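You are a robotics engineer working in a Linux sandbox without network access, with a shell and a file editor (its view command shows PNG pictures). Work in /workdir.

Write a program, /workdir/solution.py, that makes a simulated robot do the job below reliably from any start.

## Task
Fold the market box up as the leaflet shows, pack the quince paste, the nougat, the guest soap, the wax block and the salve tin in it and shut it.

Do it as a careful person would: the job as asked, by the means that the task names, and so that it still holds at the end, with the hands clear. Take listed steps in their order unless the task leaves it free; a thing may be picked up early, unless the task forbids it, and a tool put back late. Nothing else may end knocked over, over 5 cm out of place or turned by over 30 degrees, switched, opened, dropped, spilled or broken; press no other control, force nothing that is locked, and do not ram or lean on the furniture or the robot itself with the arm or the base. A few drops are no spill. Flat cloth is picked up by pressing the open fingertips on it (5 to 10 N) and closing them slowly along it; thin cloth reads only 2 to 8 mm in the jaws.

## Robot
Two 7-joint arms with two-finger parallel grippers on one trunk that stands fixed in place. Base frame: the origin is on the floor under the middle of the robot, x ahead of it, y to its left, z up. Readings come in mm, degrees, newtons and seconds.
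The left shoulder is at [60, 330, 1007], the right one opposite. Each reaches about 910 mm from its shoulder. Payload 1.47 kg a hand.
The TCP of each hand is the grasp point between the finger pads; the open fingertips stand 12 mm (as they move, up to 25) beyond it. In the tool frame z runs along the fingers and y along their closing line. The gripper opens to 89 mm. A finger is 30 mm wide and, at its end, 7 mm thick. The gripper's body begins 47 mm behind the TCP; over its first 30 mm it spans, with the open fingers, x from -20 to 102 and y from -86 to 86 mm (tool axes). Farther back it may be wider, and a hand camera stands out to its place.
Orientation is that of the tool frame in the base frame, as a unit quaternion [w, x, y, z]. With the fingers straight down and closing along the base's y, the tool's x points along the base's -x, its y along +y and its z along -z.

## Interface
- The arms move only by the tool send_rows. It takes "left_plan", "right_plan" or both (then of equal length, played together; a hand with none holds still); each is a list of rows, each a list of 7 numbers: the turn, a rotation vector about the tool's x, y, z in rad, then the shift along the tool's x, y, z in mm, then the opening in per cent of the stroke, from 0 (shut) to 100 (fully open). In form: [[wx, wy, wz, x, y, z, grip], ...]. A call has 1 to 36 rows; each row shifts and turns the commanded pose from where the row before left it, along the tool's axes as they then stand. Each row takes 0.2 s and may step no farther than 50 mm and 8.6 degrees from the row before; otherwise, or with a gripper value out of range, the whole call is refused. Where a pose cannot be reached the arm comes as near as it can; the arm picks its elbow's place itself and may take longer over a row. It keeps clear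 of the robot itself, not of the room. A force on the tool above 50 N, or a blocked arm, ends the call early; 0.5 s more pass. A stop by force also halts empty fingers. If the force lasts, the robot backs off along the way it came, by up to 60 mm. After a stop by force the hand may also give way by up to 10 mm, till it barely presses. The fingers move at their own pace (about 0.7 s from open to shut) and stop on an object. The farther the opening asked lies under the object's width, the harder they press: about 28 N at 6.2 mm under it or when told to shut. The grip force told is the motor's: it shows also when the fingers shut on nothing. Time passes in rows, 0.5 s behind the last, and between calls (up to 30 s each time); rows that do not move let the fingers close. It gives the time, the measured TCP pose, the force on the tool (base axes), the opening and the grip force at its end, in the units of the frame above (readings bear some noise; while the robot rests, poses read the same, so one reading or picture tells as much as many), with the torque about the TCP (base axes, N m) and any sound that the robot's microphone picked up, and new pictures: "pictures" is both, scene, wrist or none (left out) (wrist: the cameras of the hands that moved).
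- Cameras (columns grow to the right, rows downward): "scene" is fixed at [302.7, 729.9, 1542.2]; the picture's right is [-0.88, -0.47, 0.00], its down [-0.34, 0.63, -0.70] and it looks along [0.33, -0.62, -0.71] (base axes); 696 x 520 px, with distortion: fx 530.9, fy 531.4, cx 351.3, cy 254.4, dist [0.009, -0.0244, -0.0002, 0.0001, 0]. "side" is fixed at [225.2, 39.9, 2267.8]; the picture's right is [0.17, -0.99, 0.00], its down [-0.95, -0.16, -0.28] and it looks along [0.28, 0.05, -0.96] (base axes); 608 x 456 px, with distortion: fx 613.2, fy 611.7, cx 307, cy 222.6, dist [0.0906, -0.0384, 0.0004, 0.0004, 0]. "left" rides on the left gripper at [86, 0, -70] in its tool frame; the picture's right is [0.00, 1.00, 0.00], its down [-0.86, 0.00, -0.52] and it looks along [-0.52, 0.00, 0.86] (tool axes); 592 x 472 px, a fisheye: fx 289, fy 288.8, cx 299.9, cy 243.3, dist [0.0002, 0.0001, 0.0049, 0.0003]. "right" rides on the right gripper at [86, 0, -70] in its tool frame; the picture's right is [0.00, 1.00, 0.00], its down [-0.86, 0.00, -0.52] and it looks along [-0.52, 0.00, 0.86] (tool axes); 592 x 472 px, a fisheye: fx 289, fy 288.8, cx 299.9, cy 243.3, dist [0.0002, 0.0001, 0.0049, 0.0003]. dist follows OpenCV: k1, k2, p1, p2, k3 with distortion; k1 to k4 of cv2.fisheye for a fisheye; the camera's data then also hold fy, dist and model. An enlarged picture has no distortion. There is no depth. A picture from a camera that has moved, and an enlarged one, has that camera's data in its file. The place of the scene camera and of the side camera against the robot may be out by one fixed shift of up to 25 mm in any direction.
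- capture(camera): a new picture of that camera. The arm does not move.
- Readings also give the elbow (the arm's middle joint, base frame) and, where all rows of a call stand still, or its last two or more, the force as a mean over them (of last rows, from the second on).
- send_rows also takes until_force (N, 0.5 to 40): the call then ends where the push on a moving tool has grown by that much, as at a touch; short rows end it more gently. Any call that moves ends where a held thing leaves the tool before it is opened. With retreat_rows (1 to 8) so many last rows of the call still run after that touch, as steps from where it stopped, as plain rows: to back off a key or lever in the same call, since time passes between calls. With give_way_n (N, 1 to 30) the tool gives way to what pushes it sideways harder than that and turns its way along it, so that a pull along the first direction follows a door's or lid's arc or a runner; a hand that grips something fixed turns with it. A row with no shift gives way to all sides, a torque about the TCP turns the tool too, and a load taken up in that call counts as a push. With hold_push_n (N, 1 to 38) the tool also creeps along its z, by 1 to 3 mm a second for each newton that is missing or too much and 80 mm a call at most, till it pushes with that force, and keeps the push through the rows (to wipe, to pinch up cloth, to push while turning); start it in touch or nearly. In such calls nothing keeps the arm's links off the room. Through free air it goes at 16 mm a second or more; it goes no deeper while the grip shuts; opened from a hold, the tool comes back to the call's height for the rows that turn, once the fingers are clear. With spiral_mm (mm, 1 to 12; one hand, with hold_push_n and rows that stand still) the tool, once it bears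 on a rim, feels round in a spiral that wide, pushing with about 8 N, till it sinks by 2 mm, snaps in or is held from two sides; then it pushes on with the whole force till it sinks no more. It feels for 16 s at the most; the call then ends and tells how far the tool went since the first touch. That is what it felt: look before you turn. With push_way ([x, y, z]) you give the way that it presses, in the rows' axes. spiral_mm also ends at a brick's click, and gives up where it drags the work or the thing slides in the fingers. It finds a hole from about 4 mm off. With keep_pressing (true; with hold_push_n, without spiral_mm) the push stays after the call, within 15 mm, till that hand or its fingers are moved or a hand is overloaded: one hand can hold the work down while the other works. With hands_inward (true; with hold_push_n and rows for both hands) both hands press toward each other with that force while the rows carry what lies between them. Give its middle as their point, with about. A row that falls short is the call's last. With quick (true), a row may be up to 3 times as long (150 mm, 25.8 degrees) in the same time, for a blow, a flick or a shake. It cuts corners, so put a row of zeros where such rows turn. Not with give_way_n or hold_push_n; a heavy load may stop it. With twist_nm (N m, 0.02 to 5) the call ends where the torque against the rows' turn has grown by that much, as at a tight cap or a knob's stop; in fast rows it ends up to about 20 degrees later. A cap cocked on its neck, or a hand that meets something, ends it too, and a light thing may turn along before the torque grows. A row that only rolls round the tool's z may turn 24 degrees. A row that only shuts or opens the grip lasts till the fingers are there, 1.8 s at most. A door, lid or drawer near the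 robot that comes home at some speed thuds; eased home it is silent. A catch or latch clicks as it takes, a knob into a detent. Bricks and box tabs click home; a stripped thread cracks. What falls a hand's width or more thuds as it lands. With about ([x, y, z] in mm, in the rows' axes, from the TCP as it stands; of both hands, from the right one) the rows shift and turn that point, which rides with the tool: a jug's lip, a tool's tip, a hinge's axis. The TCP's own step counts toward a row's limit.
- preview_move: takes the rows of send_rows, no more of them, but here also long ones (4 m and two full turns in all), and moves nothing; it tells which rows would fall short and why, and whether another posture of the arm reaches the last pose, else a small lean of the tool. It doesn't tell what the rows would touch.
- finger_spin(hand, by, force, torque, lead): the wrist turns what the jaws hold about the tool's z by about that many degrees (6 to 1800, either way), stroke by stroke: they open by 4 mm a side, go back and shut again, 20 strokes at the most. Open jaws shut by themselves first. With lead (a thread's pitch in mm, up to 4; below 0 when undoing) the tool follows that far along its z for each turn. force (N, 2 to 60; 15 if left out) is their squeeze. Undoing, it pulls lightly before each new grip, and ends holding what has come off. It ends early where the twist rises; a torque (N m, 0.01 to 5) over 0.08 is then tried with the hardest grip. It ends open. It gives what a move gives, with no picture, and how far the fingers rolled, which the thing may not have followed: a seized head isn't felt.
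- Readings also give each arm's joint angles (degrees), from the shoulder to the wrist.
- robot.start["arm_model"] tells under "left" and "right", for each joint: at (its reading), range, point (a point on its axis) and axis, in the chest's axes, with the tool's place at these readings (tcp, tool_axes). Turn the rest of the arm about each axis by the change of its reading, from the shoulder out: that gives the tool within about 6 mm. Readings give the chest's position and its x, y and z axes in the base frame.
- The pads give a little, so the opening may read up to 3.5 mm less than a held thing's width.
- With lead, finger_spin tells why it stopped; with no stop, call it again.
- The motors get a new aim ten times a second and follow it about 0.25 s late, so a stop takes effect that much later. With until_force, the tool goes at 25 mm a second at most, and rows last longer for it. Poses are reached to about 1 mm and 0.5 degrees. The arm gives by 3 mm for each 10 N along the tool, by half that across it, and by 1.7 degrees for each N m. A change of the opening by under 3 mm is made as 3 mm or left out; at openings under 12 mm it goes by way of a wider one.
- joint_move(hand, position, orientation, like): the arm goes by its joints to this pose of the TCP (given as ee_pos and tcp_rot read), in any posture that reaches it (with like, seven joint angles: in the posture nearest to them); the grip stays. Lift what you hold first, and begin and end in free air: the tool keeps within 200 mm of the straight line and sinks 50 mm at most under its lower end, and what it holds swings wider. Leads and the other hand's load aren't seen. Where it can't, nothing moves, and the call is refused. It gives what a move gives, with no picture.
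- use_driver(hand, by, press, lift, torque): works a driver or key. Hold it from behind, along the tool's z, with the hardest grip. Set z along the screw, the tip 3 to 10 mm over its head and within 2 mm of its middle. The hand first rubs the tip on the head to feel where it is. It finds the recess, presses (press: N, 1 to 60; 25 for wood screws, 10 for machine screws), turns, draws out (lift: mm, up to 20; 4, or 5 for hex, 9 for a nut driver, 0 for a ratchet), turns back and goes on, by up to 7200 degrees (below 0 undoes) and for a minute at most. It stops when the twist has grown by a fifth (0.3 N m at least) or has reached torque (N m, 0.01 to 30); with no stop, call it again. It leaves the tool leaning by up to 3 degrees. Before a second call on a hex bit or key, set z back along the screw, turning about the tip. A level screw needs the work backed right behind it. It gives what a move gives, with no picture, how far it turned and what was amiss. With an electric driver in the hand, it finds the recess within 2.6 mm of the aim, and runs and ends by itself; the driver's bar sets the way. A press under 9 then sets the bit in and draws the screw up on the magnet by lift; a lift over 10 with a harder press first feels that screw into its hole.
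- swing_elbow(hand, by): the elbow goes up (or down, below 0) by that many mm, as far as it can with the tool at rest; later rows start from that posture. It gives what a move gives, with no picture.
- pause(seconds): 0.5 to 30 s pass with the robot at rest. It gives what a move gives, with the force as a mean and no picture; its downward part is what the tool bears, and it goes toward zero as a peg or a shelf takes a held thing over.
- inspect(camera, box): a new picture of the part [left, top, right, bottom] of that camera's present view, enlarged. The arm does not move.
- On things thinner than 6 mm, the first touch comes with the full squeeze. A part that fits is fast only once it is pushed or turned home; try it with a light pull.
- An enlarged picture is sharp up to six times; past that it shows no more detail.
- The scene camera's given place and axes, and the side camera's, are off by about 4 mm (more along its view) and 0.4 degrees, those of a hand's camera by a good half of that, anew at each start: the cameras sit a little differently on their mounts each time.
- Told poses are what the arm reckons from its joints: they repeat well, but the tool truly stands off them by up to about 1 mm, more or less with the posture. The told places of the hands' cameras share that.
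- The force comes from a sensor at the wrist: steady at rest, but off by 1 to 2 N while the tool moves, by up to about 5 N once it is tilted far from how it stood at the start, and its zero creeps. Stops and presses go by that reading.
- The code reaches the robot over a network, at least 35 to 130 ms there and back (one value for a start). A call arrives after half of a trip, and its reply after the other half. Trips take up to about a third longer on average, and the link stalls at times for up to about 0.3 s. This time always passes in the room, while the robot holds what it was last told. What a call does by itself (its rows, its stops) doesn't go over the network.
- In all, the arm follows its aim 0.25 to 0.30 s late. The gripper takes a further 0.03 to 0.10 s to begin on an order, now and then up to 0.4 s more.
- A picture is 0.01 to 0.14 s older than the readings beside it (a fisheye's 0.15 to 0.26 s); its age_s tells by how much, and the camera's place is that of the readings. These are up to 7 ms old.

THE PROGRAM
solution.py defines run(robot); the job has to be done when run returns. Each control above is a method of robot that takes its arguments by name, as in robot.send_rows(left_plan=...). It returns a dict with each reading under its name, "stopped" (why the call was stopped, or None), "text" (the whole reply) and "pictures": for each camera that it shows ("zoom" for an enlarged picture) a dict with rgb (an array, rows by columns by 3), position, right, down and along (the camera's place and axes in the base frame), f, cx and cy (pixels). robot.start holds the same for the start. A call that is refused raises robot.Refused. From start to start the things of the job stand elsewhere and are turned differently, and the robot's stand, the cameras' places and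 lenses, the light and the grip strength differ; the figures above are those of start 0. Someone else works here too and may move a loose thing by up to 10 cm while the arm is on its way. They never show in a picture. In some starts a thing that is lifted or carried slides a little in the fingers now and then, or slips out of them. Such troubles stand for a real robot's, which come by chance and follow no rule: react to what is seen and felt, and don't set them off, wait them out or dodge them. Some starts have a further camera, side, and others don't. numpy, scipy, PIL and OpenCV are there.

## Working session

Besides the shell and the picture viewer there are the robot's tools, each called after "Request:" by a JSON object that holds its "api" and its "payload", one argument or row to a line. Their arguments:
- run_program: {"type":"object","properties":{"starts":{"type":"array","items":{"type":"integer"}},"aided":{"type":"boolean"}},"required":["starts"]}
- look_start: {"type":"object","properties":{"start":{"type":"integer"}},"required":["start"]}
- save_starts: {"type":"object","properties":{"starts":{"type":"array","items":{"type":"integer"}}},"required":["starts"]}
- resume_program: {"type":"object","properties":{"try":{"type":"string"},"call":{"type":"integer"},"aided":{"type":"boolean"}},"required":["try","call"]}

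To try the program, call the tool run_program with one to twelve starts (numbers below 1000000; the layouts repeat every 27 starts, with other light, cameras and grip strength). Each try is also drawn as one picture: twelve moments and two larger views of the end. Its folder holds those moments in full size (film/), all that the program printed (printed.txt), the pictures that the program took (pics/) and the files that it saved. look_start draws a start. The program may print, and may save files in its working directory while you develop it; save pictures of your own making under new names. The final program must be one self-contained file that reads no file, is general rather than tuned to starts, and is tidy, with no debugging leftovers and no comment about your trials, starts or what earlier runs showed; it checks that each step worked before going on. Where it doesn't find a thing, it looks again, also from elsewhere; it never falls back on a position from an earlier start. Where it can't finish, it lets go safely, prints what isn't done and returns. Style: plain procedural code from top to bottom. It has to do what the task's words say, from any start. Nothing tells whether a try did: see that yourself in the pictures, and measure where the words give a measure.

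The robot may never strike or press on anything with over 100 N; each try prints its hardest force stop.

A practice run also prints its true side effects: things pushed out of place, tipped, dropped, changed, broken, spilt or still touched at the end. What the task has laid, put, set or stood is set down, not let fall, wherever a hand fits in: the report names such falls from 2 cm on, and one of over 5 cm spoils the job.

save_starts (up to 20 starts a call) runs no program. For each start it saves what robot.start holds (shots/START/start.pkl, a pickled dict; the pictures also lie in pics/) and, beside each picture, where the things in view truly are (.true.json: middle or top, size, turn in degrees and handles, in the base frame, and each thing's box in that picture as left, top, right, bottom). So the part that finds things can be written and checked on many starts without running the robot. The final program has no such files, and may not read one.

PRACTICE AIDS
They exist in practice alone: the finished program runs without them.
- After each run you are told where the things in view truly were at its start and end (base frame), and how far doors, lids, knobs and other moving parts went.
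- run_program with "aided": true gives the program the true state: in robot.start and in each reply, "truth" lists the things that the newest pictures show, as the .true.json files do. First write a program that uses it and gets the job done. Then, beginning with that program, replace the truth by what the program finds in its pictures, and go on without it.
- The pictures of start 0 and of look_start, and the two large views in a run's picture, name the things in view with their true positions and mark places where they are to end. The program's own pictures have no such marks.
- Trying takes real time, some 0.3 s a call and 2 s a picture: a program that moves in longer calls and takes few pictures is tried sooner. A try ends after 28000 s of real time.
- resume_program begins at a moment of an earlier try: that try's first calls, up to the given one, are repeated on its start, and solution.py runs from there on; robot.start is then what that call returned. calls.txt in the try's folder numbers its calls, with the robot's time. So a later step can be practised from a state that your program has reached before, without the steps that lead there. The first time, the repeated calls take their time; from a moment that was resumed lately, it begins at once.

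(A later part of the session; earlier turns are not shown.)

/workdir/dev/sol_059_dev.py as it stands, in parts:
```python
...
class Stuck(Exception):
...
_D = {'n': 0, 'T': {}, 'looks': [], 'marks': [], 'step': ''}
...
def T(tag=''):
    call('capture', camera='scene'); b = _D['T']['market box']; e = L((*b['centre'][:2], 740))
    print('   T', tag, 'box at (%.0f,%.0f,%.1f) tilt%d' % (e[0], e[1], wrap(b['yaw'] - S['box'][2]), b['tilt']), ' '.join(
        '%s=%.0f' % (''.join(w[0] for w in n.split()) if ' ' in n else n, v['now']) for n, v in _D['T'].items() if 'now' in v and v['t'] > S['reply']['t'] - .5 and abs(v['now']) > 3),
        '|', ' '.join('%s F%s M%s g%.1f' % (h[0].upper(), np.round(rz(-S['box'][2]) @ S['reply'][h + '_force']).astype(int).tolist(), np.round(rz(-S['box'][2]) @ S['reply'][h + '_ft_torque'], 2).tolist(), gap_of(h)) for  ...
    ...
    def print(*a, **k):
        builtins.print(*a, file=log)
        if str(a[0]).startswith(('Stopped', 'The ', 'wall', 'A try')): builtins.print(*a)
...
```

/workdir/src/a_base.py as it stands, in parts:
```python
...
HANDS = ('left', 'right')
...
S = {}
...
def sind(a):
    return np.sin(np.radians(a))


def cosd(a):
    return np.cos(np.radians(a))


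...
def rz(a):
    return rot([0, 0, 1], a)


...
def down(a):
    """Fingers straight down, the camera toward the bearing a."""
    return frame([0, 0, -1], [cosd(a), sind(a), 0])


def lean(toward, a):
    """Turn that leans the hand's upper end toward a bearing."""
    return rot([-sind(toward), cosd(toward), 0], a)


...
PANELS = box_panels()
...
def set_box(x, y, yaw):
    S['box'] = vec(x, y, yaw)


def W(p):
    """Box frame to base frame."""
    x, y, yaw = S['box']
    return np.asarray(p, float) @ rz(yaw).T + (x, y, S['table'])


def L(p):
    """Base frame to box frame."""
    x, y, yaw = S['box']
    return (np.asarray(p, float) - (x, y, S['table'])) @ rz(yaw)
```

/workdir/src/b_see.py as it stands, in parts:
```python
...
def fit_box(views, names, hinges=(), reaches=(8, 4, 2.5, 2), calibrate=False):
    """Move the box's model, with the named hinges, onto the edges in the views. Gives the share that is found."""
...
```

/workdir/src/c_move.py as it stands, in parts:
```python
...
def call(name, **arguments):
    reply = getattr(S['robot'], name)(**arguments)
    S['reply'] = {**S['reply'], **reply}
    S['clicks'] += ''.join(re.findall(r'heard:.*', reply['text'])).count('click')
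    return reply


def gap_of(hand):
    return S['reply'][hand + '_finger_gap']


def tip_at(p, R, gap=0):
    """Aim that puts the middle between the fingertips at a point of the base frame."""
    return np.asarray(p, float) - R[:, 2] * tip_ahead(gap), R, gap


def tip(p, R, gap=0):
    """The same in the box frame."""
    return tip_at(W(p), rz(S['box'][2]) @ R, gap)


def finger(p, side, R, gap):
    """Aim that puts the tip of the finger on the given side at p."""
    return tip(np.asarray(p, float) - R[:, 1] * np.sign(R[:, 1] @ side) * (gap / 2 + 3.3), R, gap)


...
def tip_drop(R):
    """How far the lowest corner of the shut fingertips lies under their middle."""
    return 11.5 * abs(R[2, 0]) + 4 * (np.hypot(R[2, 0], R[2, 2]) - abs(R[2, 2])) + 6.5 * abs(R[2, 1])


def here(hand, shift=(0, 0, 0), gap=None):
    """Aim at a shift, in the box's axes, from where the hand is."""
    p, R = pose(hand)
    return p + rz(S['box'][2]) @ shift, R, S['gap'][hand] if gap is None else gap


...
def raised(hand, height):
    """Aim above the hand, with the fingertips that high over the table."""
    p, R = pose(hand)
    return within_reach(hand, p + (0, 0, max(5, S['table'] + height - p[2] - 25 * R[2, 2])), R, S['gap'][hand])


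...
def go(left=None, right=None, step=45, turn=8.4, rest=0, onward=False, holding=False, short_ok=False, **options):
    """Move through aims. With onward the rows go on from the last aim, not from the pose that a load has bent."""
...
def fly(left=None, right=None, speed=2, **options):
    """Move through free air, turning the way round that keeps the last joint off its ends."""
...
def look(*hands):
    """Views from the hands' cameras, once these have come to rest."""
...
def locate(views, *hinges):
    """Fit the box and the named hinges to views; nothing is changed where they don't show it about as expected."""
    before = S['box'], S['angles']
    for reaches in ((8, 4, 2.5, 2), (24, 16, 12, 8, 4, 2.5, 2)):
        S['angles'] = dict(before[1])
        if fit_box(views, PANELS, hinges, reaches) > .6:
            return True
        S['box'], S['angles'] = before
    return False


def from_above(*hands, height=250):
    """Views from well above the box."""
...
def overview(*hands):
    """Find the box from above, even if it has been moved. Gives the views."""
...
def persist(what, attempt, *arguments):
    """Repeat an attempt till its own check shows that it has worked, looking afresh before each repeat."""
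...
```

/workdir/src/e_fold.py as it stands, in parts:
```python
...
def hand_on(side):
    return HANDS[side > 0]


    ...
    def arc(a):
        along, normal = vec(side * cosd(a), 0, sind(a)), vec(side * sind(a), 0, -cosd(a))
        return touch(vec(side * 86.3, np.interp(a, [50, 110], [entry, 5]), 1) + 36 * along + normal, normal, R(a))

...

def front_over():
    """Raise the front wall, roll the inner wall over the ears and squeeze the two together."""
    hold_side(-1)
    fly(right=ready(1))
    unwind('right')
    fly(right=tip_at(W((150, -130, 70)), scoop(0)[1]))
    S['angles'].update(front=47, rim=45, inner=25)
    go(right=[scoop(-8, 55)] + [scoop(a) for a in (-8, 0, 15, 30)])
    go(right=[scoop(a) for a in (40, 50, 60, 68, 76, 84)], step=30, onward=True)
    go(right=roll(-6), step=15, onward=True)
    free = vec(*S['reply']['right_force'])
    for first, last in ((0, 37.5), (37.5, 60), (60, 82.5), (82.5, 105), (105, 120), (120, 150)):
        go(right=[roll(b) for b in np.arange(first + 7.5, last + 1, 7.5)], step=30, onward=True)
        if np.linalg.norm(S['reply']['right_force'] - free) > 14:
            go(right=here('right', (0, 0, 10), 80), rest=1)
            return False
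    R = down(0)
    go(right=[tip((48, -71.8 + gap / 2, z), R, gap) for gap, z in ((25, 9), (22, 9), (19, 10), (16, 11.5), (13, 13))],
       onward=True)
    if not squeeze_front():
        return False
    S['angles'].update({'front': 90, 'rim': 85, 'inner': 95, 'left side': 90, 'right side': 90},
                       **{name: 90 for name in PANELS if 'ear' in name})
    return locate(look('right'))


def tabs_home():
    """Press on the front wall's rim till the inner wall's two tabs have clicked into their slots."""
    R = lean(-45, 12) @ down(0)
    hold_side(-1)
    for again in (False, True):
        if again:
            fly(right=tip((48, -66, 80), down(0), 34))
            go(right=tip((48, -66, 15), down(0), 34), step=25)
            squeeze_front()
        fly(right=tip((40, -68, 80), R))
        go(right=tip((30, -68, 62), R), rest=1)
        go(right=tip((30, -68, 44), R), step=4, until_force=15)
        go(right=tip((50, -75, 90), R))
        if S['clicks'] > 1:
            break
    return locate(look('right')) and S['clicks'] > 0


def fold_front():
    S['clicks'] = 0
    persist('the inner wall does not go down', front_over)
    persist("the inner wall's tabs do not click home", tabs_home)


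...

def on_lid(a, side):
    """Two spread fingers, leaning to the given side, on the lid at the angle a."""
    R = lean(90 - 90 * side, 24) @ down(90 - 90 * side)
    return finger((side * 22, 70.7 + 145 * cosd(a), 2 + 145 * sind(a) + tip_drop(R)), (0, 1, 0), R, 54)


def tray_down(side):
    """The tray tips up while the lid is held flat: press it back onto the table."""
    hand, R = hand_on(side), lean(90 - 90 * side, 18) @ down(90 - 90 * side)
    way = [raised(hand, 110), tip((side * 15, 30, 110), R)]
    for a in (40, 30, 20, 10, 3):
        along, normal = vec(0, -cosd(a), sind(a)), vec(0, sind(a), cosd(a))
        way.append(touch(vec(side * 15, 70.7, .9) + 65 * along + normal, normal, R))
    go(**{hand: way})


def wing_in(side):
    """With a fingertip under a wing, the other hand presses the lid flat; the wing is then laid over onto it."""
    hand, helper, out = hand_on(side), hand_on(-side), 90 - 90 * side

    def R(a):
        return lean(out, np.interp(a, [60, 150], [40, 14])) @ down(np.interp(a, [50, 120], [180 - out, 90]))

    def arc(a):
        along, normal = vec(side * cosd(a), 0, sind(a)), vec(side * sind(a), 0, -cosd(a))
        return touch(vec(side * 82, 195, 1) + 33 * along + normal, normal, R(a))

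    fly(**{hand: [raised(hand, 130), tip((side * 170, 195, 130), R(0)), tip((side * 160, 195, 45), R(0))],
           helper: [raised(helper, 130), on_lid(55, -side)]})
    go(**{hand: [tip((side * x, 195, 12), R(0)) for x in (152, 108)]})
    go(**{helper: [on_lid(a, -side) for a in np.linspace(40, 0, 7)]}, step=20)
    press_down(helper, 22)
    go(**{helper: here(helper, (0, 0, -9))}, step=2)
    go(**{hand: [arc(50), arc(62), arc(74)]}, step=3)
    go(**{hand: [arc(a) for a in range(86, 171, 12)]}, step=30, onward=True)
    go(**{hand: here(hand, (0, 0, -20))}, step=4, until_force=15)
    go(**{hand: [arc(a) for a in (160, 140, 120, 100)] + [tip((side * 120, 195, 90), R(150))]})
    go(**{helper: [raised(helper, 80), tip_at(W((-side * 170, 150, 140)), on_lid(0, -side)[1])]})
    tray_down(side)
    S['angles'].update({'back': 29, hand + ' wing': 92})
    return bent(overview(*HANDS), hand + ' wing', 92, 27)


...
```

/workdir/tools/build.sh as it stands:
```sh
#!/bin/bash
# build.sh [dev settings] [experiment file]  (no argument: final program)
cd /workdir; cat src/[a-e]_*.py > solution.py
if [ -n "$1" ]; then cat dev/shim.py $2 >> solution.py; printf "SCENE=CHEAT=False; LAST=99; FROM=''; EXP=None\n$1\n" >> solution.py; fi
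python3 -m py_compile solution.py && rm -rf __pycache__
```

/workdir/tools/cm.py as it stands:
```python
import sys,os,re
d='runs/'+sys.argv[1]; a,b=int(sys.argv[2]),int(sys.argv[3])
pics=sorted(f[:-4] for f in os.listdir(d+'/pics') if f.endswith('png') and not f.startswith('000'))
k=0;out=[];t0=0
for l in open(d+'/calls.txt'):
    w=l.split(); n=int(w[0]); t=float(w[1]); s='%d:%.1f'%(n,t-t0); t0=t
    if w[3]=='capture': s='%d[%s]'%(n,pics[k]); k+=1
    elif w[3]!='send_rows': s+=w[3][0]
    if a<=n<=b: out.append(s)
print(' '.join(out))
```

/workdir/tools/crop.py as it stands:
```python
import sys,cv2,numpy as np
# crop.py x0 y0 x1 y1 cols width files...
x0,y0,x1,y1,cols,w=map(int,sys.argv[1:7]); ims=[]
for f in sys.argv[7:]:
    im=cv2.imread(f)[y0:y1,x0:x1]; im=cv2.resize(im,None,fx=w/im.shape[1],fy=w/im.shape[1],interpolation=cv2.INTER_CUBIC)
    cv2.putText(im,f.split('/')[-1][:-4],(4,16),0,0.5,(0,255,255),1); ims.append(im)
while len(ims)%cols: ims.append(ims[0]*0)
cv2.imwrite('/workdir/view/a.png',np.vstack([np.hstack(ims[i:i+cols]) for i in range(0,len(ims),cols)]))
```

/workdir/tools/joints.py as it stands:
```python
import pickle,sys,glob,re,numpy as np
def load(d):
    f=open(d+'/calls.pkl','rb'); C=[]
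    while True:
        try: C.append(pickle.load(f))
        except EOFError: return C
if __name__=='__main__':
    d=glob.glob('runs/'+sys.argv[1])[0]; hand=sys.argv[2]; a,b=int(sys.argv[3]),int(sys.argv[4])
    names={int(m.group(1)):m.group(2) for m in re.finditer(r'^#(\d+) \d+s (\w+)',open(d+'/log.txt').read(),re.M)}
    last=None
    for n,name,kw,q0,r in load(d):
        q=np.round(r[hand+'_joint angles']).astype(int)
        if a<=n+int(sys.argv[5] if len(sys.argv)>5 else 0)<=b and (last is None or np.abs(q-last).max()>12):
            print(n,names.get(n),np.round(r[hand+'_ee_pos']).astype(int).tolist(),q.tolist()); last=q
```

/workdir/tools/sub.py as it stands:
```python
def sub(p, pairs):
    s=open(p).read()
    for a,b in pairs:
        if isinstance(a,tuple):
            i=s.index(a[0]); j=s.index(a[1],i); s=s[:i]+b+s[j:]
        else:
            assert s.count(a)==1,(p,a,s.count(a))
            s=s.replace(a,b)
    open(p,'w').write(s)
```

View /workdir/view/a.png

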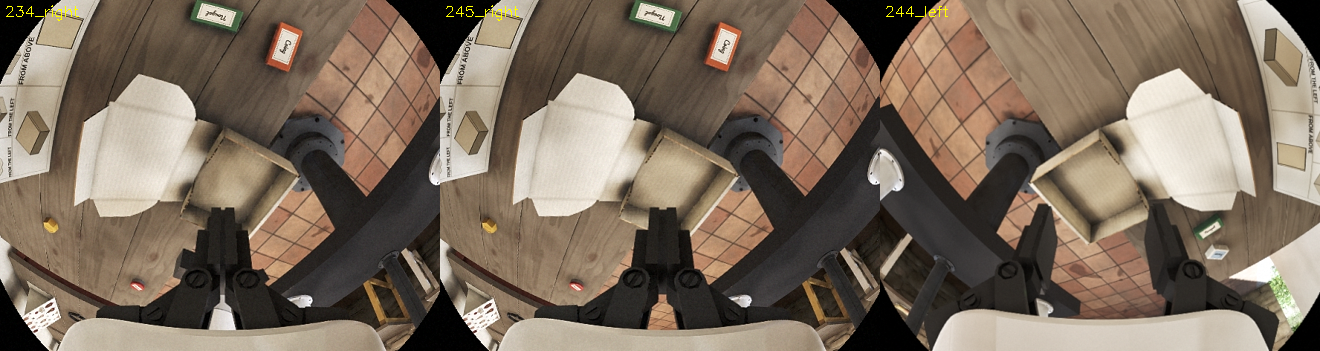

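```bash
cd /workdir && python3 - <<'E'
import sys,re; sys.path.insert(0,'tools')
from joints import load
import numpy as np
from scipy.spatial.transform import Rotation as Ro
for run,hand,a,b in (('199','left',200,210),('199','right',215,226),('201','right',219,229)):
    C={k:(name,kw,r) for k,name,kw,q0,r in load('runs/077_start'+run)}
    cmd=None
    for k in range(a,b+1):
        if k not in C: continue
        name,kw,r=C[k]
        q=r[hand+'_tcp_rot']; Rm=Ro.from_quat(q[1:]+q[:1]).as_matrix(); pm=np.array(r[hand+'_ee_pos'])
        if cmd is None or (k in (a+1,a+2) and hand+'_plan' not in kw): cmd=(pm,Rm); continue
        p,R=cmd
        for row in kw.get(hand+'_plan',[]):
            p=p+R@row[3:6]; R=R@Ro.from_rotvec(row[:3]).as_matrix()
        cmd=(p,R)
        if k<b: print(run,k,'push' if 'hold_push_n' in kw else len(kw.get(hand+'_plan',[])),'meas-cmd',np.round(pm-p,1).tolist(),'z',pm[2],'F',r[hand+'_force'],'M',r[hand+'_ft_torque'],'dR',np.round(np.degrees(Ro.from_matrix(Rm@R.T).as_rotvec()),1).tolist())
E
```

```text
199 202 8 meas-cmd [1.6, -1.1, 8.1] z 775.0 F [-3.3, 0.4, 10.6] M [0.08, 0.26, 0.09] dR [-0.2, 0.2, -0.2]
199 203 push meas-cmd [2.6, -1.5, 2.2] z 769.1 F [-5.8, 0.8, 16.6] M [0.14, 0.33, 0.09] dR [-0.2, 0.1, 0.0]
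199 204 push meas-cmd [3.3, -1.5, 1.9] z 768.8 F [-5.5, 0.8, 20.3] M [0.16, 0.44, 0.06] dR [-0.2, -0.0, 0.0]
199 205 5 meas-cmd [4.4, -1.6, 8.7] z 766.6 F [-9.2, 4.0, 29.4] M [0.27, 0.74, -0.03] dR [-0.3, 0.3, -0.1]
199 206 0 meas-cmd [4.4, -1.6, 8.8] z 766.7 F [-9.3, 3.9, 29.5] M [0.26, 0.73, -0.02] dR [-0.4, 0.2, 0.0]
199 207 0 meas-cmd [4.4, -1.6, 8.8] z 766.7 F [-8.7, 3.6, 28.9] M [0.25, 0.71, -0.02] dR [-0.4, 0.2, -0.1]
199 208 0 meas-cmd [6.2, -1.5, 9.8] z 767.7 F [-1.5, 0.2, 3.4] M [0.04, -0.05, 0.0] dR [-0.4, 0.2, 0.0]
199 209 0 meas-cmd [6.1, -1.4, 9.8] z 767.7 F [-1.2, -0.1, 3.4] M [0.06, -0.08, 0.02] dR [-0.5, 0.2, 0.1]
199 218 8 meas-cmd [1.3, 1.7, 9.2] z 776.1 F [-3.0, -0.4, 12.4] M [-0.04, 0.45, -0.01] dR [0.3, -0.0, 0.2]
199 219 push meas-cmd [1.8, 2.3, 3.5] z 770.4 F [-3.6, -0.3, 17.3] M [-0.08, 0.47, -0.04] dR [0.4, -0.0, 0.2]
199 220 push meas-cmd [2.5, 2.2, 3.2] z 770.1 F [-4.8, -1.4, 20.9] M [-0.07, 0.58, -0.04] dR [0.2, 0.1, 0.3]
199 221 5 meas-cmd [3.4, 2.2, 8.6] z 766.5 F [-7.6, -2.9, 28.6] M [-0.14, 0.88, 0.01] dR [0.2, 0.2, 0.3]
199 222 0 meas-cmd [3.5, 2.2, 8.6] z 766.5 F [-6.7, -2.9, 28.7] M [-0.15, 0.85, 0.01] dR [0.2, 0.2, 0.3]
199 223 0 meas-cmd [3.3, 2.3, 8.6] z 766.5 F [-6.5, -2.7, 28.4] M [-0.16, 0.83, 0.04] dR [0.2, 0.1, 0.3]
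199 224 0 meas-cmd [4.7, 2.2, 10.2] z 768.1 F [-2.1, -1.3, 4.5] M [-0.02, 0.15, 0.03] dR [0.2, 0.1, 0.4]
199 225 0 meas-cmd [4.9, 2.4, 10.2] z 768.1 F [-1.5, -1.2, 4.5] M [0.0, 0.13, 0.04] dR [0.2, -0.0, 0.3]
201 221 8 meas-cmd [1.9, 1.1, 9.8] z 777.5 F [-2.9, -2.1, 11.0] M [0.09, 0.4, 0.05] dR [0.3, -0.2, 0.1]
201 222 push meas-cmd [2.4, 2.0, 3.1] z 770.8 F [-3.4, -1.3, 14.2] M [0.07, 0.37, -0.04] dR [0.4, -0.3, 0.1]
201 223 push meas-cmd [3.2, 2.0, 2.2] z 769.9 F [-5.9, -3.5, 20.4] M [-0.01, 0.57, 0.0] dR [0.4, -0.1, 0.1]
201 224 5 meas-cmd [3.9, 2.3, 8.5] z 767.2 F [-8.2, -4.5, 27.5] M [-0.06, 0.83, 0.01] dR [0.4, -0.0, 0.2]
201 225 0 meas-cmd [3.9, 2.3, 8.5] z 767.2 F [-8.2, -4.4, 27.4] M [-0.07, 0.81, 0.02] dR [0.4, -0.2, 0.2]
201 226 0 meas-cmd [3.9, 2.3, 8.5] z 767.2 F [-7.9, -4.3, 26.9] M [-0.05, 0.8, 0.03] dR [0.4, -0.2, 0.2]
201 227 0 meas-cmd [5.2, 2.2, 9.8] z 768.5 F [-2.1, -2.1, 3.4] M [0.09, 0.07, 0.02] dR [0.4, -0.2, 0.2]
201 228 0 meas-cmd [5.5, 2.4, 9.7] z 768.4 F [-1.2, -1.5, 3.2] M [0.08, 0.07, 0.01] dR [0.4, -0.2, 0.2]
```

```bash
cd /workdir && python3 tools/cm.py 076_start199 116 148;  python3 tools/cm.py 076_start195 149 171; A=runs/076_start199/pics; B=runs/076_start195/pics; python3 tools/crop.py 180 130 380 400 4 330 $A/161_right.png $B/197_right.png $A/178_right.png $B/202_right.png
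```

```text
116:1.7 117:1.8j 118:2.0 119:2.2 120:3.0 121:0.9 122:1.6 123:1.2 124:1.7 125:1.4 126:1.0 127:1.8 128:1.6 129:1.1 130:1.0 131:1.4 132:1.7 133[161_right] 134:1.0 135:1.0 136:1.7 137:0.9 138:1.3 139:1.2 140:1.1 141:1.0 142:1.8 143:1.6 144:1.3 145:1.1 146:1.7 147:1.5 148[178_right]
149[178_right] 150:1.7 151:2.0 152:2.2 153:3.0 154:1.1 155:1.6 156:1.2 157:1.9 158:1.9 159:1.1 160:1.9 161:2.2 162:1.2 163:1.0 164:1.5 165:1.6 166[197_right] 167:1.1 168:1.1 169:1.7 170:0.9 171[202_right]
```

View /workdir/view/a.png

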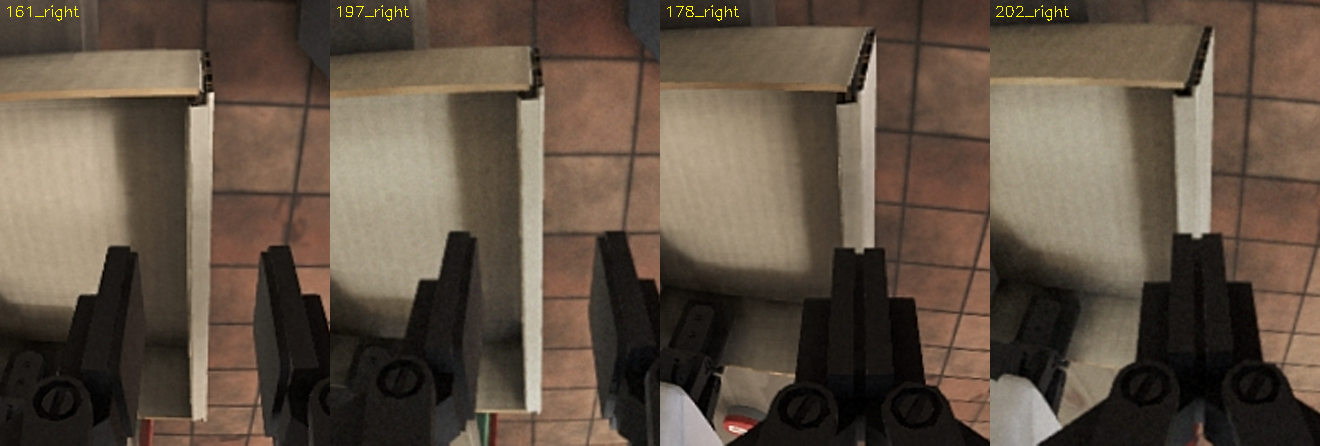

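```bash
cd /workdir && grep -h "heard" runs/0[5-7]*/log.txt | sed 's/^#[0-9]* [0-9]*s //' | awk '{f=$1; n=gsub(/click/,"click"); if(n) c[f" "n]++} END{for(k in c) print k,c[k]}'; cat > dev/exp_tabs.py <<'E'

def _setup():
    S['aim'] = {}; S['gap'] = {'left': 0, 'right': 30}; S['clicks'] = 0
    S['angles'] = {'front': 90, 'rim': 85, 'inner': 95, 'left side': 90, 'right side': 90, **{name: 90 for name in PANELS if 'ear' in name}}
    call('capture', camera='scene'); t = _D['T']['market box']; set_box(*t['centre'][:2], t['yaw']); T('start')
    locate(look('right'))

def exp():
    _setup()
    R = lean(-45, 12) @ down(0)
    fly(right=tip((40, -68, 80), R))
    go(right=tip((30, -68, 62), R), rest=1)
    for z in (55, 53, 51, 49, 47, 45):
        go(right=tip((30, -68, z), R), step=2, onward=True); T(z)
    go(right=tip((50, -75, 90), R)); T('off')
E
tools/build.sh "SCENE=False; LAST=4; FROM='077_start199'; EXP=(4, exp)" dev/exp_tabs.py
```

```text
tabs_home 2 35
```

Request:
{"api": "resume_program", "payload": {
  "try": "076_start199",
  "call": 133,
  "aided": true
}}

```text
start 199: the program ran to its end; ended at 245 s after 24 calls; force stops 0; side effects: none; picture: runs/078_start199/film.png
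truly, at the start (base frame, mm): market box middle [639.0, -112.0, 741.0], turned -3.0 degrees; quince paste middle [496.0, -286.0, 750.0], turned -117.0 degrees; market box inside top [640.0, -110.0, 742.0], turned -3.0 degrees; nougat middle [603.0, -422.0, 750.0], turned 12.0 degrees; guest soap middle [598.0, -340.0, 750.0], turned -175.0 degrees; wax block middle [639.0, 272.0, 750.0], turned -41.0 degrees; salve tin middle [524.0, 319.0, 750.0], turned 171.0 degrees; market box left lid wing middle [550.0, 85.0, 741.0], turned to 0.0 degrees (shut 90.0, open 0.0); market box left back ear middle [534.0, -10.0, 741.0], turned to 0.0 degrees (shut 90.0, open 0.0); market box lid flap middle [656.0, 162.0, 741.0], turned to 0.0 degrees (shut 90.0, open 0.0); market box lid middle [651.0, 75.0, 741.0], turned to 0.0 degrees (shut 90.0, open 0.0); market box left front ear middle [522.0, -202.0, 741.0], turned to -0.0 degrees (shut 90.0, open 0.0); market box inner wall middle [630.0, -263.0, 741.0], turned to -0.0 degrees (shut 90.0, open 0.0); market box back wall middle [645.0, -16.0, 741.0], turned to -0.0 degrees (shut 90.0, open 0.0); market box left side middle [528.0, -105.0, 741.0], turned to -0.0 degrees (shut 90.0, open 0.0); market box wall top middle [632.0, -236.0, 741.0], turned to -0.0 degrees (shut 90.0, open 0.0)
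truly, at the end (base frame, mm): market box middle [480.0, 19.0, 741.0], turned -89.0 degrees; quince paste middle [527.0, -501.0, 750.0], turned 155.0 degrees; market box inside top [482.0, 19.0, 743.0], turned -89.0 degrees; nougat middle [603.0, -422.0, 750.0], turned 12.0 degrees; guest soap middle [598.0, -340.0, 750.0], turned -175.0 degrees; wax block middle [639.0, 272.0, 750.0], turned -41.0 degrees; salve tin middle [524.0, 319.0, 750.0], turned 171.0 degrees; market box left side middle [478.0, 106.0, 767.0], turned to 89.9 degrees (shut 90.0, open 0.0); market box left front ear middle [411.0, 75.0, 766.0], turned to 89.6 degrees (shut 90.0, open 0.0); market box right side middle [482.0, -68.0, 767.0], turned to 88.4 degrees (shut 90.0, open 0.0); market box left back ear middle [547.0, 80.0, 767.0], turned to 87.6 degrees (shut 90.0, open 0.0); market box right front ear middle [413.0, -40.0, 767.0], turned to 89.7 degrees (shut 90.0, open 0.0); market box wall top middle [412.0, 18.0, 792.0], turned to 71.6 degrees (shut 90.0, open 0.0); market box right back ear middle [548.0, -38.0, 768.0], turned to 92.1 degrees (shut 90.0, open 0.0); market box inner wall middle [416.0, 18.0, 768.0], turned to 106.0 degrees (shut 90.0, open 0.0); market box front wall middle [409.0, 18.0, 766.0], turned to 89.6 degrees (shut 90.0, open 0.0)
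truly, parts that move: market box left lid wing turns from 90 (shut) to 0 (open) degrees: 0 at the start, -0.2 to 1.4 on the way, 1.4 at the end; market box left back ear turns from 90 (shut) to 0 (open) degrees: 0 at the start, -6.2 to 168.4 on the way, 87.6 at the end; market box lid flap turns from 90 (shut) to 0 (open) degrees: 0 at the start, 0 to 0 on the way, 0 at the end; market box lid turns from 90 (shut) to 0 (open) degrees: 0 at the start, -0.1 to 0.2 on the way, 0 at the end; market box left front ear turns from 90 (shut) to 0 (open) degrees: -0 at the start, -6.2 to 168.2 on the way, 89.6 at the end; market box inner wall turns from 90 (shut) to 0 (open) degrees: -0 at the start, -0 to 108.2 on the way, 106 at the end; market box back wall turns from 90 (shut) to 0 (open) degrees: -0 at the start, -1.2 to 0.9 on the way, -0.5 at the end; market box left side turns from 90 (shut) to 0 (open) degrees: -0 at the start, -0 to 139.3 on the way, 89.9 at the end
The box is folded, packed and shut.
wall 68 sim 245
```

```bash
cd /workdir && grep -v "^#.*\(put_down\|withdraw\)" runs/078_start199/log.txt | sed 's/lfe=.*|/|/; ' | cut -c1-200 | head -22; grep "^   T" runs/078_start199/log.txt | sed 's/|.*//' | sed -n '1p;7,8p'; grep -h "squeeze_front\|fit @front_over" runs/077*/log.txt | cut -c1-150 | sed 's/\[4[0-9.]*, .*err/err/' | awk 'NR%5==1||NR%5==0'
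```

```text
==== STEP 4 exp after call 147  wall 0
   T start box at (0,0,0.0) tilt0 lbe=88 | L F[0,0,0] M[0.03,0.01,0.0] g2.6 R F[0,0,0] M[-0.01,0.0,0.0] g30.4
   fit @_setup L0 0.84 [481.0, 19.4, -88.8] z739.3 moved [0.0, -0.6, 0.2] err(0.6,0.0,0.2) tilt0 inner=107/95 rim=71/85
#151 226s exp R[39,-68,79] F[1,0,0] g0.0 
#152 227s exp R[30,-69,63] F[0,0,0] g0.0 
#153 229s exp R[31,-69,56] F[0,0,2] g0.0 
   T 55 box at (-1,-1,-0.2) tilt0 lbe=88 | L F[0,-1,0] M[0.1,-0.03,-0.02] g2.6 R F[0,0,2] M[0.04,-0.0,0.0] g0.0
#155 230s exp R[31,-69,55] F[1,-1,7] g0.0 
   T 53 box at (-1,0,-0.2) tilt0 lbe=88 | L F[0,-1,0] M[0.19,-0.03,-0.03] g2.6 R F[1,-1,7] M[0.01,-0.07,-0.03] g0.0
#157 230s exp R[30,-68,55] F[2,-2,9] g0.0 
   T 51 box at (-1,0,-0.2) tilt0 lbe=88 | L F[0,0,0] M[0.26,-0.04,-0.03] g2.6 R F[2,-2,9] M[0.01,-0.11,-0.04] g0.0
#159 231s exp R[30,-68,54] F[3,-4,13] g0.0 
   T 49 box at (-1,0,-0.2) tilt1 lbe=88 | L F[-1,0,0] M[0.35,-0.02,-0.03] g2.6 R F[3,-4,13] M[0.01,-0.18,-0.07] g0.0
#161 232s exp R[30,-68,54] F[3,-4,16] g0.0 
   T 47 box at (-1,0,-0.2) tilt1 lbe=88 | L F[-1,0,1] M[0.4,0.0,-0.03] g2.6 R F[3,-4,16] M[-0.01,-0.2,-0.06] g0.0
#163 233s exp R[30,-68,54] F[3,-6,18] g0.0 
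   T 45 box at (-2,0,-0.2) tilt2 lbe=88 | L F[-2,0,2] M[0.42,0.02,-0.01] g2.6 R F[3,-6,18] M[-0.01,-0.24,-0.08] g0.0
#165 234s exp R[52,-75,79] F[0,0,0] g0.0 
   T off box at (0,-1,-0.2) tilt1 lbe=88 | L F[0,-1,2] M[-0.12,-0.04,0.01] g2.6 R F[0,0,0] M[-0.02,0.02,0.0] g0.0
The box is folded, packed and shut.
wall 68 sim 245
   T start box at (0,0,0.0) tilt0 lbe=88 lfe=90 inner=107 ls=90 rim=71 front=90 rfe=90 rs=88 
   T 45 box at (-2,0,-0.2) tilt2 lbe=88 lfe=90 inner=107 ls=90 rim=71 front=90 rfe=91 rs=88 
   T off box at (0,-1,-0.2) tilt1 lbe=88 lfe=90 inner=106 ls=90 rim=72 front=90 rfe=90 rs=88 
#144 233s squeeze_front R[49,-68,14] F[2,2,-1] g8.0 
   fit @front_over L20 0.80 err(-0.8,-0.7,0.2) tilt0 rim=78/85 inner=101/95
#144 239s squeeze_front R[49,-68,14] F[2,0,0] g8.0 
   fit @front_over L20 0.78 err(1.1,-0.8,-0.6) tilt0 inner=101/95 rim=78/85
#143 235s squeeze_front R[49,-68,14] F[1,-1,-1] g8.0 
   fit @front_over L21 0.80 err(1.1,1.0,0.1) tilt0 inner=99/95 rim=80/85
#165 276s squeeze_front R[48,-68,14] F[1,1,-2] g8.0 
   fit @front_over L26 0.81 [526.2, 7.3, -88.4] z740.1 moved [-0.3, 1.3, 0.2] err(-0.4,-0.8,-0.4) tilt0 rim=78/85 inner=101/95
```

```bash
cd /workdir && cat > dev/exp_tabs.py <<'E'

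def A(tag):
    call('capture', camera='scene'); t = _D['T']; f, r, i = (t[n]['now'] for n in ('front', 'rim', 'inner'))
    y = -70.7 - 50.4 * cosd(f) - 5.7 * cosd(f + r) - 50.4 * cosd(f + r + i)
    print('A', tag, 'f%.1f r%.1f i%.1f ytab %.2f' % (f, r, i, y), 'old' * any(t[n]['t'] < S['reply']['t'] - .5 for n in ('front', 'rim', 'inner')), 'rs%.1f' % t['right side']['now'], 'tilt', t['market box']['tilt'], 'F', np.round(rz(-S['box'][2]) @ S['reply']['right_force']), 'g', gap_of('right'), 'clicks', S['clicks'])

def _setup():
    S['aim'] = {}; S['gap'] = {'left': 0, 'right': 30}; S['clicks'] = 0
    S['angles'] = {'front': 90, 'rim': 85, 'inner': 95, 'left side': 90, 'right side': 90, **{name: 90 for name in PANELS if 'ear' in name}}
    call('capture', camera='scene'); t = _D['T']['market box']; set_box(*t['centre'][:2], t['yaw']); A('start')
    locate(look('right'))

def at(z, gap, x=48, y=-67.8):
    return tip((x, y, z), down(0), gap)

def exp():
    _setup()
    go(right=tip((48, -66, 15), down(0), 34), step=25)
    go(right=at(15, 0), rest=2, onward=True); A('shut')
    go(right=at(12.5, 0), rest=1, onward=True); A('12.5')
    go(right=at(9, 0), rest=1, onward=True); A('9')
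    go(right=at(6, 0), rest=1, onward=True); A('6')
    go(right=[at(6, 13)], rest=2, onward=True); A('13')
    go(right=[at(11, 30), at(11, 30), at(90, 30)], onward=True); A('off')
    R = lean(-45, 12) @ down(0)
    fly(right=tip((40, -68, 80), R))
    go(right=tip((30, -68, 62), R), rest=1)
    go(right=tip((30, -68, 44), R), step=4, until_force=15); A('pressed')
    go(right=tip((50, -75, 90), R))
E
tools/build.sh "SCENE=False; LAST=4; FROM='077_start199'; EXP=(4, exp)" dev/exp_tabs.py
```

```text
(no output)
```

Request:
{"api": "resume_program", "payload": {
  "try": "076_start199",
  "call": 133,
  "aided": true
}}

```text
start 199: the program ran to its end; ended at 248 s after 25 calls; force stops 0; side effects: none; picture: runs/079_start199/film.png
truly, at the start (base frame, mm): market box middle [639.0, -112.0, 741.0], turned -3.0 degrees; quince paste middle [496.0, -286.0, 750.0], turned -117.0 degrees; market box inside top [640.0, -110.0, 742.0], turned -3.0 degrees; nougat middle [603.0, -422.0, 750.0], turned 12.0 degrees; guest soap middle [598.0, -340.0, 750.0], turned -175.0 degrees; wax block middle [639.0, 272.0, 750.0], turned -41.0 degrees; salve tin middle [524.0, 319.0, 750.0], turned 171.0 degrees; market box left lid wing middle [550.0, 85.0, 741.0], turned to 0.0 degrees (shut 90.0, open 0.0); market box left back ear middle [534.0, -10.0, 741.0], turned to 0.0 degrees (shut 90.0, open 0.0); market box lid flap middle [656.0, 162.0, 741.0], turned to 0.0 degrees (shut 90.0, open 0.0); market box lid middle [651.0, 75.0, 741.0], turned to 0.0 degrees (shut 90.0, open 0.0); market box left front ear middle [522.0, -202.0, 741.0], turned to -0.0 degrees (shut 90.0, open 0.0); market box inner wall middle [630.0, -263.0, 741.0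], turned to -0.0 degrees (shut 90.0, open 0.0); market box back wall middle [645.0, -16.0, 741.0], turned to -0.0 degrees (shut 90.0, open 0.0); market box left side middle [528.0, -105.0, 741.0], turned to -0.0 degrees (shut 90.0, open 0.0); market box wall top middle [632.0, -236.0, 741.0], turned to -0.0 degrees (shut 90.0, open 0.0)
truly, at the end (base frame, mm): market box middle [481.0, 20.0, 741.0], turned -89.0 degrees; quince paste middle [527.0, -501.0, 750.0], turned 155.0 degrees; market box inside top [482.0, 20.0, 743.0], turned -89.0 degrees; nougat middle [603.0, -422.0, 750.0], turned 12.0 degrees; guest soap middle [598.0, -340.0, 750.0], turned -175.0 degrees; wax block middle [639.0, 272.0, 750.0], turned -41.0 degrees; salve tin middle [524.0, 319.0, 750.0], turned 171.0 degrees; market box left side middle [479.0, 106.0, 767.0], turned to 89.9 degrees (shut 90.0, open 0.0); market box left front ear middle [412.0, 75.0, 766.0], turned to 89.6 degrees (shut 90.0, open 0.0); market box right side middle [483.0, -67.0, 767.0], turned to 88.9 degrees (shut 90.0, open 0.0); market box left back ear middle [548.0, 80.0, 767.0], turned to 87.5 degrees (shut 90.0, open 0.0); market box right front ear middle [414.0, -39.0, 767.0], turned to 89.6 degrees (shut 90.0, open 0.0); market box wall top middle [413.0, 18.0, 792.0], turned to 83.0 degrees (shut 90.0, open 0.0); market box inner wall middle [416.0, 19.0, 767.0], turned to 96.1 degrees (shut 90.0, open 0.0); market box front wall middle [410.0, 18.0, 766.0], turned to 89.5 degrees (shut 90.0, open 0.0); market box right back ear middle [549.0, -38.0, 767.0], turned to 92.1 degrees (shut 90.0, open 0.0)
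truly, parts that move: market box left lid wing turns from 90 (shut) to 0 (open) degrees: 0 at the start, 0 to 0 on the way, 0 at the end; market box left back ear turns from 90 (shut) to 0 (open) degrees: 0 at the start, 0 to 87.6 on the way, 87.5 at the end; market box lid flap turns from 90 (shut) to 0 (open) degrees: 0 at the start, 0 to 0 on the way, 0 at the end; market box lid turns from 90 (shut) to 0 (open) degrees: 0 at the start, 0 to 0 on the way, 0 at the end; market box left front ear turns from 90 (shut) to 0 (open) degrees: -0 at the start, -0 to 90 on the way, 89.6 at the end; market box inner wall turns from 90 (shut) to 0 (open) degrees: -0 at the start, -0 to 108.7 on the way, 96.1 at the end; market box back wall turns from 90 (shut) to 0 (open) degrees: -0 at the start, -1.1 to -0 on the way, -0.5 at the end; market box left side turns from 90 (shut) to 0 (open) degrees: -0 at the start, -0 to 90 on the way, 89.9 at the end
The box is folded, packed and shut.
wall 84 sim 248
```

```bash
cd /workdir && grep "^A " $(ls -d runs/*_start199 | tail -1)/log.txt
```

```text
A start f89.7 r71.4 i106.9 ytab -63.81  rs88.5 tilt 0 F [ 0.  0. -0.] g 30.4 clicks 0
A shut f89.9 r71.5 i108.7 ytab -65.47  rs88.5 tilt 0 F [ 1. -1. -0.] g 8.0 clicks 0
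A 12.5 f90.1 r71.5 i108.7 ytab -65.47  rs88.5 tilt 0 F [ 2. -2.  4.] g 8.0 clicks 0
A 9 f90.4 r71.6 i108.7 ytab -65.54  rs88.5 tilt 1 F [ 2. -4. 10.] g 8.0 clicks 0
A 6 f90.5 r71.9 i108.3 ytab -65.44  rs88.6 tilt 1 F [ 4. -6. 15.] g 8.0 clicks 0
A 13 f89.6 r75.0 i103.9 ytab -64.24  rs88.6 tilt 0 F [-0. -0.  0.] g 12.8 clicks 0
A off f89.6 r75.5 i103.4 ytab -64.22  rs88.6 tilt 0 F [-0.  0.  0.] g 30.1 clicks 0
A pressed f89.5 r83.0 i96.1 ytab -64.26  rs88.9 tilt 1 F [ 1. -1.  2.] g 0.0 clicks 2
```

```bash
cd /workdir && cat > tools/shares.py <<'E'
import glob,re,collections,numpy as np
good=collections.defaultdict(list); bad=[]
for f in sorted(glob.glob('runs/0[4-9]*/log.txt')):
    for l in open(f):
        m=re.match(r'   fit (\S+) L(\d+) ([\d.]+) .*moved \[(.*?)\] err\((.*?)\) tilt(\d+)( OLD)?',l)
        if not m or m[7]: continue
        e=np.abs(eval(m[5])); mv=np.abs(eval(m[4])); s=float(m[3])
        if e[:2].max()<3.5 and e[2]<2 and int(m[6])<4: good[m[1]].append(s)
        elif s>.4: bad.append((s,m[1],f[5:-8],m[2],'err',m[5],'tilt',m[6],'moved',round(mv.max(),1)))
for k,v in good.items(): print(k,len(v),np.sort(v)[:6].tolist(),'med',np.median(v))
for b in sorted(bad)[::-1][:22]: print(*b)
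E
python3 tools/shares.py
```

```text
find_blank 90 [0.94, 0.94, 0.94, 0.94, 0.94, 0.94] med 0.99
guide_blank 40 [0.64, 0.7, 0.73, 0.77, 0.8, 0.8] med 0.84
bring_blank 56 [0.93, 0.93, 0.93, 0.95, 0.97, 0.98] med 0.99
locate 46 [0.48, 0.49, 0.52, 0.54, 0.55, 0.59] med 0.78
there 73 [0.58, 0.69, 0.72, 0.74, 0.74, 0.75] med 0.9
see_blank 327 [0.13, 0.61, 0.68, 0.71, 0.72, 0.74] med 0.94
@side_up 19 [0.57, 0.77, 0.77, 0.79, 0.79, 0.79] med 0.8
@ear_in 36 [0.69, 0.7, 0.71, 0.73, 0.73, 0.73] med 0.77
@fold_front 3 [0.81, 0.81, 0.84] med 0.81
@tabs_home 41 [0.63, 0.78, 0.79, 0.8, 0.81, 0.81] med 0.86
@fold_back 3 [0.72, 0.75, 0.76] med 0.75
@front_over 35 [0.78, 0.78, 0.79, 0.79, 0.79, 0.8] med 0.82
@hold_tray 41 [0.6, 0.61, 0.62, 0.62, 0.63, 0.65] med 0.74
@overview 86 [0.53, 0.53, 0.53, 0.54, 0.57, 0.57] med 0.76
@carry_box 104 [0.67, 0.67, 0.68, 0.68, 0.68, 0.69] med 0.74
@pack_good 131 [0.62, 0.63, 0.64, 0.64, 0.64, 0.65] med 0.81
@lid_down 22 [0.68, 0.7, 0.7, 0.71, 0.72, 0.73] med 0.795
search_box 4 [0.53, 0.53, 0.57, 0.69] med 0.55
@bent 336 [0.47, 0.54, 0.55, 0.56, 0.59, 0.6] med 0.77
@back_up 30 [0.67, 0.69, 0.69, 0.71, 0.72, 0.72] med 0.75
@exp 6 [0.7, 0.7, 0.7, 0.7, 0.72, 0.8] med 0.7
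@_setup 2 [0.82, 0.84] med 0.83
1.0 there 041_start5 8 err -4.5,0.9,0.2 tilt 0 moved 6.6
1.0 see_blank 054_start38 7 err 0.8,-3.8,-0.2 tilt 0 moved 18.2
1.0 see_blank 052_start5 8 err -4.4,1.0,0.1 tilt 0 moved 0.1
1.0 see_blank 048_start13 9 err 0.5,3.5,-0.2 tilt 0 moved 4.0
1.0 find_blank 041_start5 11 err 3.6,1.9,-0.4 tilt 0 moved 0.5
0.99 there 041_start5 12 err -3.9,0.5,-0.6 tilt 0 moved 7.4
0.99 see_blank 052_start5 6 err -3.6,1.6,-0.2 tilt 0 moved 3.5
0.99 find_blank 042_start5 7 err 3.8,2.5,0.6 tilt 0 moved 0.2
0.99 find_blank 042_start5 11 err 3.6,2.1,-0.3 tilt 0 moved 0.3
0.98 see_blank 059_start18 7 err 0.9,4.4,0.3 tilt 0 moved 10.4
0.96 see_blank 059_start18 9 err 1.2,3.8,0.0 tilt 0 moved 7.1
0.96 see_blank 054_start35 13 err -3.6,1.2,0.1 tilt 0 moved 6.1
0.95 see_blank 059_start18 8 err 0.7,4.2,0.3 tilt 0 moved 0.2
0.94 there 041_start5 13 err -3.8,1.2,0.3 tilt 0 moved 9.8
0.93 there 042_start5 12 err -3.7,0.5,-0.4 tilt 0 moved 7.2
0.93 see_blank 059_start35 9 err -3.6,0.5,-0.1 tilt 0 moved 7.1
0.91 see_blank 059_start10 9 err 0.9,3.6,0.4 tilt 0 moved 6.5
0.91 see_blank 059_start10 8 err 1.9,3.7,0.4 tilt 0 moved 0.2
0.89 see_blank 052_start5 9 err -4.3,0.8,-0.2 tilt 0 moved 4.1
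0.89 see_blank 052_start5 7 err -4.6,1.0,0.1 tilt 0 moved 11.4
0.88 there 042_start5 9 err -3.8,0.6,-0.3 tilt 0 moved 13.4
0.83 there 042_start5 13 err -4.2,1.2,0.1 tilt 0 moved 10.1
```

```bash
cd /workdir && sed -i "s/elif s>.4: bad/elif s>.36 and m[1][0] in '@ls' and m[1]!='see_blank': bad/; s/^for k,v in good.*//; s/\[:22\]/[:16]/" tools/shares.py && python3 tools/shares.py; grep -h "fit @\(bent\|overview\|pack_good\) L[0-9]* 0.\(4\|5\)" runs/0[5-7]*/log.txt | sed 's/\[[0-9.]*, [-0-9.]*, [-0-9.]*\] z7[0-9.]*//' | cut -c8-120 | tail -8
```

```text
0.78 @lid_down 054_start34 48 err 5.0,4.1,-1.2 tilt 0 moved 5.6
0.73 locate 047_start0 5 err -3.8,-3.4,0.2 tilt 0 moved 3.7
0.67 locate 047_start0 4 err -4.7,-1.0,-0.1 tilt 1 moved 3.1
0.67 @lid_down 054_start30 49 err 2.8,4.7,-0.6 tilt 0 moved 4.6
0.66 @lid_down 054_start35 59 err 4.5,5.3,-1.4 tilt 0 moved 6.4
0.63 locate 040_start12 31 err 0.4,-4.6,-0.2 tilt 0 moved 2.9
0.63 @lid_down 054_start44 60 err 1.9,10.3,-0.7 tilt 0 moved 3.5
0.61 @lid_down 052_start13 52 err 3.5,1.1,-1.8 tilt 0 moved 3.6
0.58 locate 041_start20 22 err 0.6,3.2,-0.6 tilt 11 moved 2.1
0.56 @side_up 048_start4 8 err -0.3,-2.8,2.3 tilt 0 moved 6.8
0.55 locate 041_start2 22 err -31.7,-33.6,-14.9 tilt 0 moved 2.9
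0.54 locate 041_start2 18 err -0.3,-0.2,0.3 tilt 12 moved 1.4
0.53 locate 041_start0 14 err 0.2,-0.2,-0.6 tilt 11 moved 2.2
0.51 locate 041_start12 39 err 1.1,1.2,-0.8 tilt 12 moved 3.0
0.49 @ear_in 048_start4 11 err 1.2,-23.3,-0.6 tilt 9 moved 2.8
0.49 @ear_in 048_start4 10 err 0.5,-23.3,-0.6 tilt 9 moved 2.7
@bent L23 0.59  moved [0.0, 2.1, 0.2] err(-2.3,0.0,1.0) tilt2 
@bent L60 0.45  moved [2.4, -4.5, -0.1] err(0.6,12.9,-0.6) tilt0 lid=44/92 flap=64/87
@bent L60 0.46  moved [3.5, -8.4, 0.9] err(1.8,9.0,0.4) tilt0 lid=44/92 flap=64/87
@bent L61 0.56  moved [-1.1, -18.7, -0.2] err(-0.4,1.6,0.1) tilt0 lid=34/92 flap=60/87
@bent L1 0.47  moved [-1.2, 2.3, -0.3] err(-1.0,0.2,-0.2) tilt0 lid=46/92 back=62/89 flap=44/87
@bent L1 0.45  moved [-3.3, 5.8, 1.0] err(-3.0,3.7,1.1) tilt0 lid=46/92 back=62/89 flap=44/87
@bent L24 0.54  moved [0.2, -0.3, 0.6] err(-0.3,0.4,0.8) tilt1 
@bent L24 0.55  moved [0.2, -0.3, 0.6] err(-0.3,0.4,0.8) tilt1 
```

```bash
cd /workdir && python3 - <<'E'
import sys; sys.path.insert(0,'tools')
from sub import sub
sub('src/c_move.py', [
('''    """Fit the box and the named hinges to views; nothing is changed where they don't show it about as expected."""
    before = S['box'], S['angles']
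    for reaches in ((8, 4, 2.5, 2), (24, 16, 12, 8, 4, 2.5, 2)):
        S['angles'] = dict(before[1])
        if fit_box(views, PANELS, hinges, reaches) > .6:
            return True
''', '''    """Fit the box and the named hinges to views; nothing is changed where they don't show it about as expected.

    Fewer edges have to be found where even a wide search leads back to the expected place.
    """
    before = S['box'], S['angles']
    for reaches, enough in (((8, 4, 2.5, 2), .6), ((24, 16, 12, 8, 4, 2.5, 2), .5)):
        S['angles'] = dict(before[1])
        share = fit_box(views, PANELS, hinges, reaches)
        if share > .6 or share > enough and np.abs((S['box'] - before[0]) * (1, 1, 2)).max() < 5:
            return True
'''),
])
sub('src/e_fold.py', [
('''    go(right=at(12.5, 0), rest=1, onward=True)
    go(right=[at(12, 13), at(11, 13)], rest=1, onward=True)
''', '''    go(right=at(7, 0), step=3, rest=1, onward=True)
    go(right=at(7, 13), rest=2, onward=True)
'''),
('''    S['angles'].update(front=47, rim=45, inner=25)
''', '''    S['angles'].update(SPRUNG_FRONT)
'''),
('''def front_over():''', '''SPRUNG_FRONT = {'front': 45, 'rim': 50, 'inner': 40, 'left side': 71, 'right side': 71}


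def front_over():'''),
('''    for again in (False, True):
''', '''    for again in (False, True, True):
'''),
('''def fold_front():
    S['clicks'] = 0
    persist('the inner wall does not go down', front_over)
    persist("the inner wall's tabs do not click home", tabs_home)
''', '''def lock_front():
    """One try at locking the front wall. If its tabs have not caught, it springs open and is looked for that way."""
    try:
        return (S['clicks'] > 0 or front_over()) and tabs_home()
    finally:
        if not S['clicks']:
            S['angles'].update(SPRUNG_FRONT)


def fold_front():
    S['clicks'] = 0
    persist("the inner wall's tabs do not click home", lock_front)
'''),
(('def on_lid(a, side):', 'def tray_down'), '''def on_lid(a, side, deeper=0):
    """Two spread fingers, leaning to the given side, on the lid at the angle a."""
    R = lean(90 - 90 * side, 24) @ down(90 - 90 * side)
    return finger((side * 22, 70.7 + 145 * cosd(a), 2 + 145 * sind(a) + tip_drop(R) - deeper), (0, 1, 0), R, 54)


'''),
('''def wing_in(side):
    """With a fingertip''', '''def lay_wing(side):
    """With a fingertip'''),
(('''    go(**{hand: [tip((side * x, 195, 12), R(0)) for x in (152, 108)]})''', '''    go(**{hand: [arc(50), arc(62)'''), '''    go(**{hand: [tip((side * x, 195, z), R(0)) for x, z in ((152, 27), (136, 19), (120, 14.5), (108, 12.5))]})
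    go(**{helper: [on_lid(a, -side) for a in (40, 33, 26, 20, 14, 9, 5, 2, 0)]}, step=20, rest=1)
    go(**{helper: on_lid(0, -side, 7)}, step=2, rest=1, onward=True)
'''),
('''    go(**{helper: [raised(helper, 80), tip_at(W((-side * 170, 150, 140)), on_lid(0, -side)[1])]})
    tray_down(side)
''', '''

def wing_in(side):
    """One try at a wing. Even if it is broken off, the tray is set back on the table."""
    hand, helper = hand_on(side), hand_on(-side)
    try:
        lay_wing(side)
    except Stuck as trouble:
        print('A try was broken off: %s.' % trouble)
        go(**{hand: [here(hand, (side * 45, 0, z)) for z in (15, 70)]}, short_ok=True)
    go(**{helper: [raised(helper, 80), tip_at(W((-side * 170, 150, 140)), on_lid(0, -side)[1])]})
    tray_down(side)
'''),
])
E
grep -n "def let_go" -A9 src/c_move.py; cat > dev/exp_tabs.py <<'E'

def exp():
    S['aim'] = {}; S['gap'] = {h: gap_of(h) for h in HANDS}; S['gap']['right'] = 0; S['clicks'] = 0
    S['angles'] = {**SPRUNG_FRONT, **{name: 90 for name in PANELS if 'ear' in name}}
    call('capture', camera='scene'); t = _D['T']['market box']; set_box(*t['centre'][:2], t['yaw']); T('start')
    overview(*HANDS)
    g = go
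    def go2(*a, **k):
        r = g(*a, **k)
        if _sys._getframe(1).f_code.co_name == 'front_over': T()
        return r
    globals()['go'] = go2
    print('result', lock_front())
E
tools/build.sh "SCENE=False; LAST=4; FROM='077_start199'; EXP=(4, exp)" dev/exp_tabs.py
```

```text
251:def let_go(hand):
252-    """Open the hand if it grips something, and lift it over the walls."""
253-    if holds(hand):
254-        go(**{hand: here(hand, gap=min(gap_of(hand) + 30, OPEN))}, rest=1)
255-        if hand + ' side' in S['angles'] and S['angles'].get('inner', 0) < 80:
256-            S['angles'][hand + ' side'] = 70
257-    go(**{hand: raised(hand, 72)})
258-
259-
260-def put_down(hand):
```

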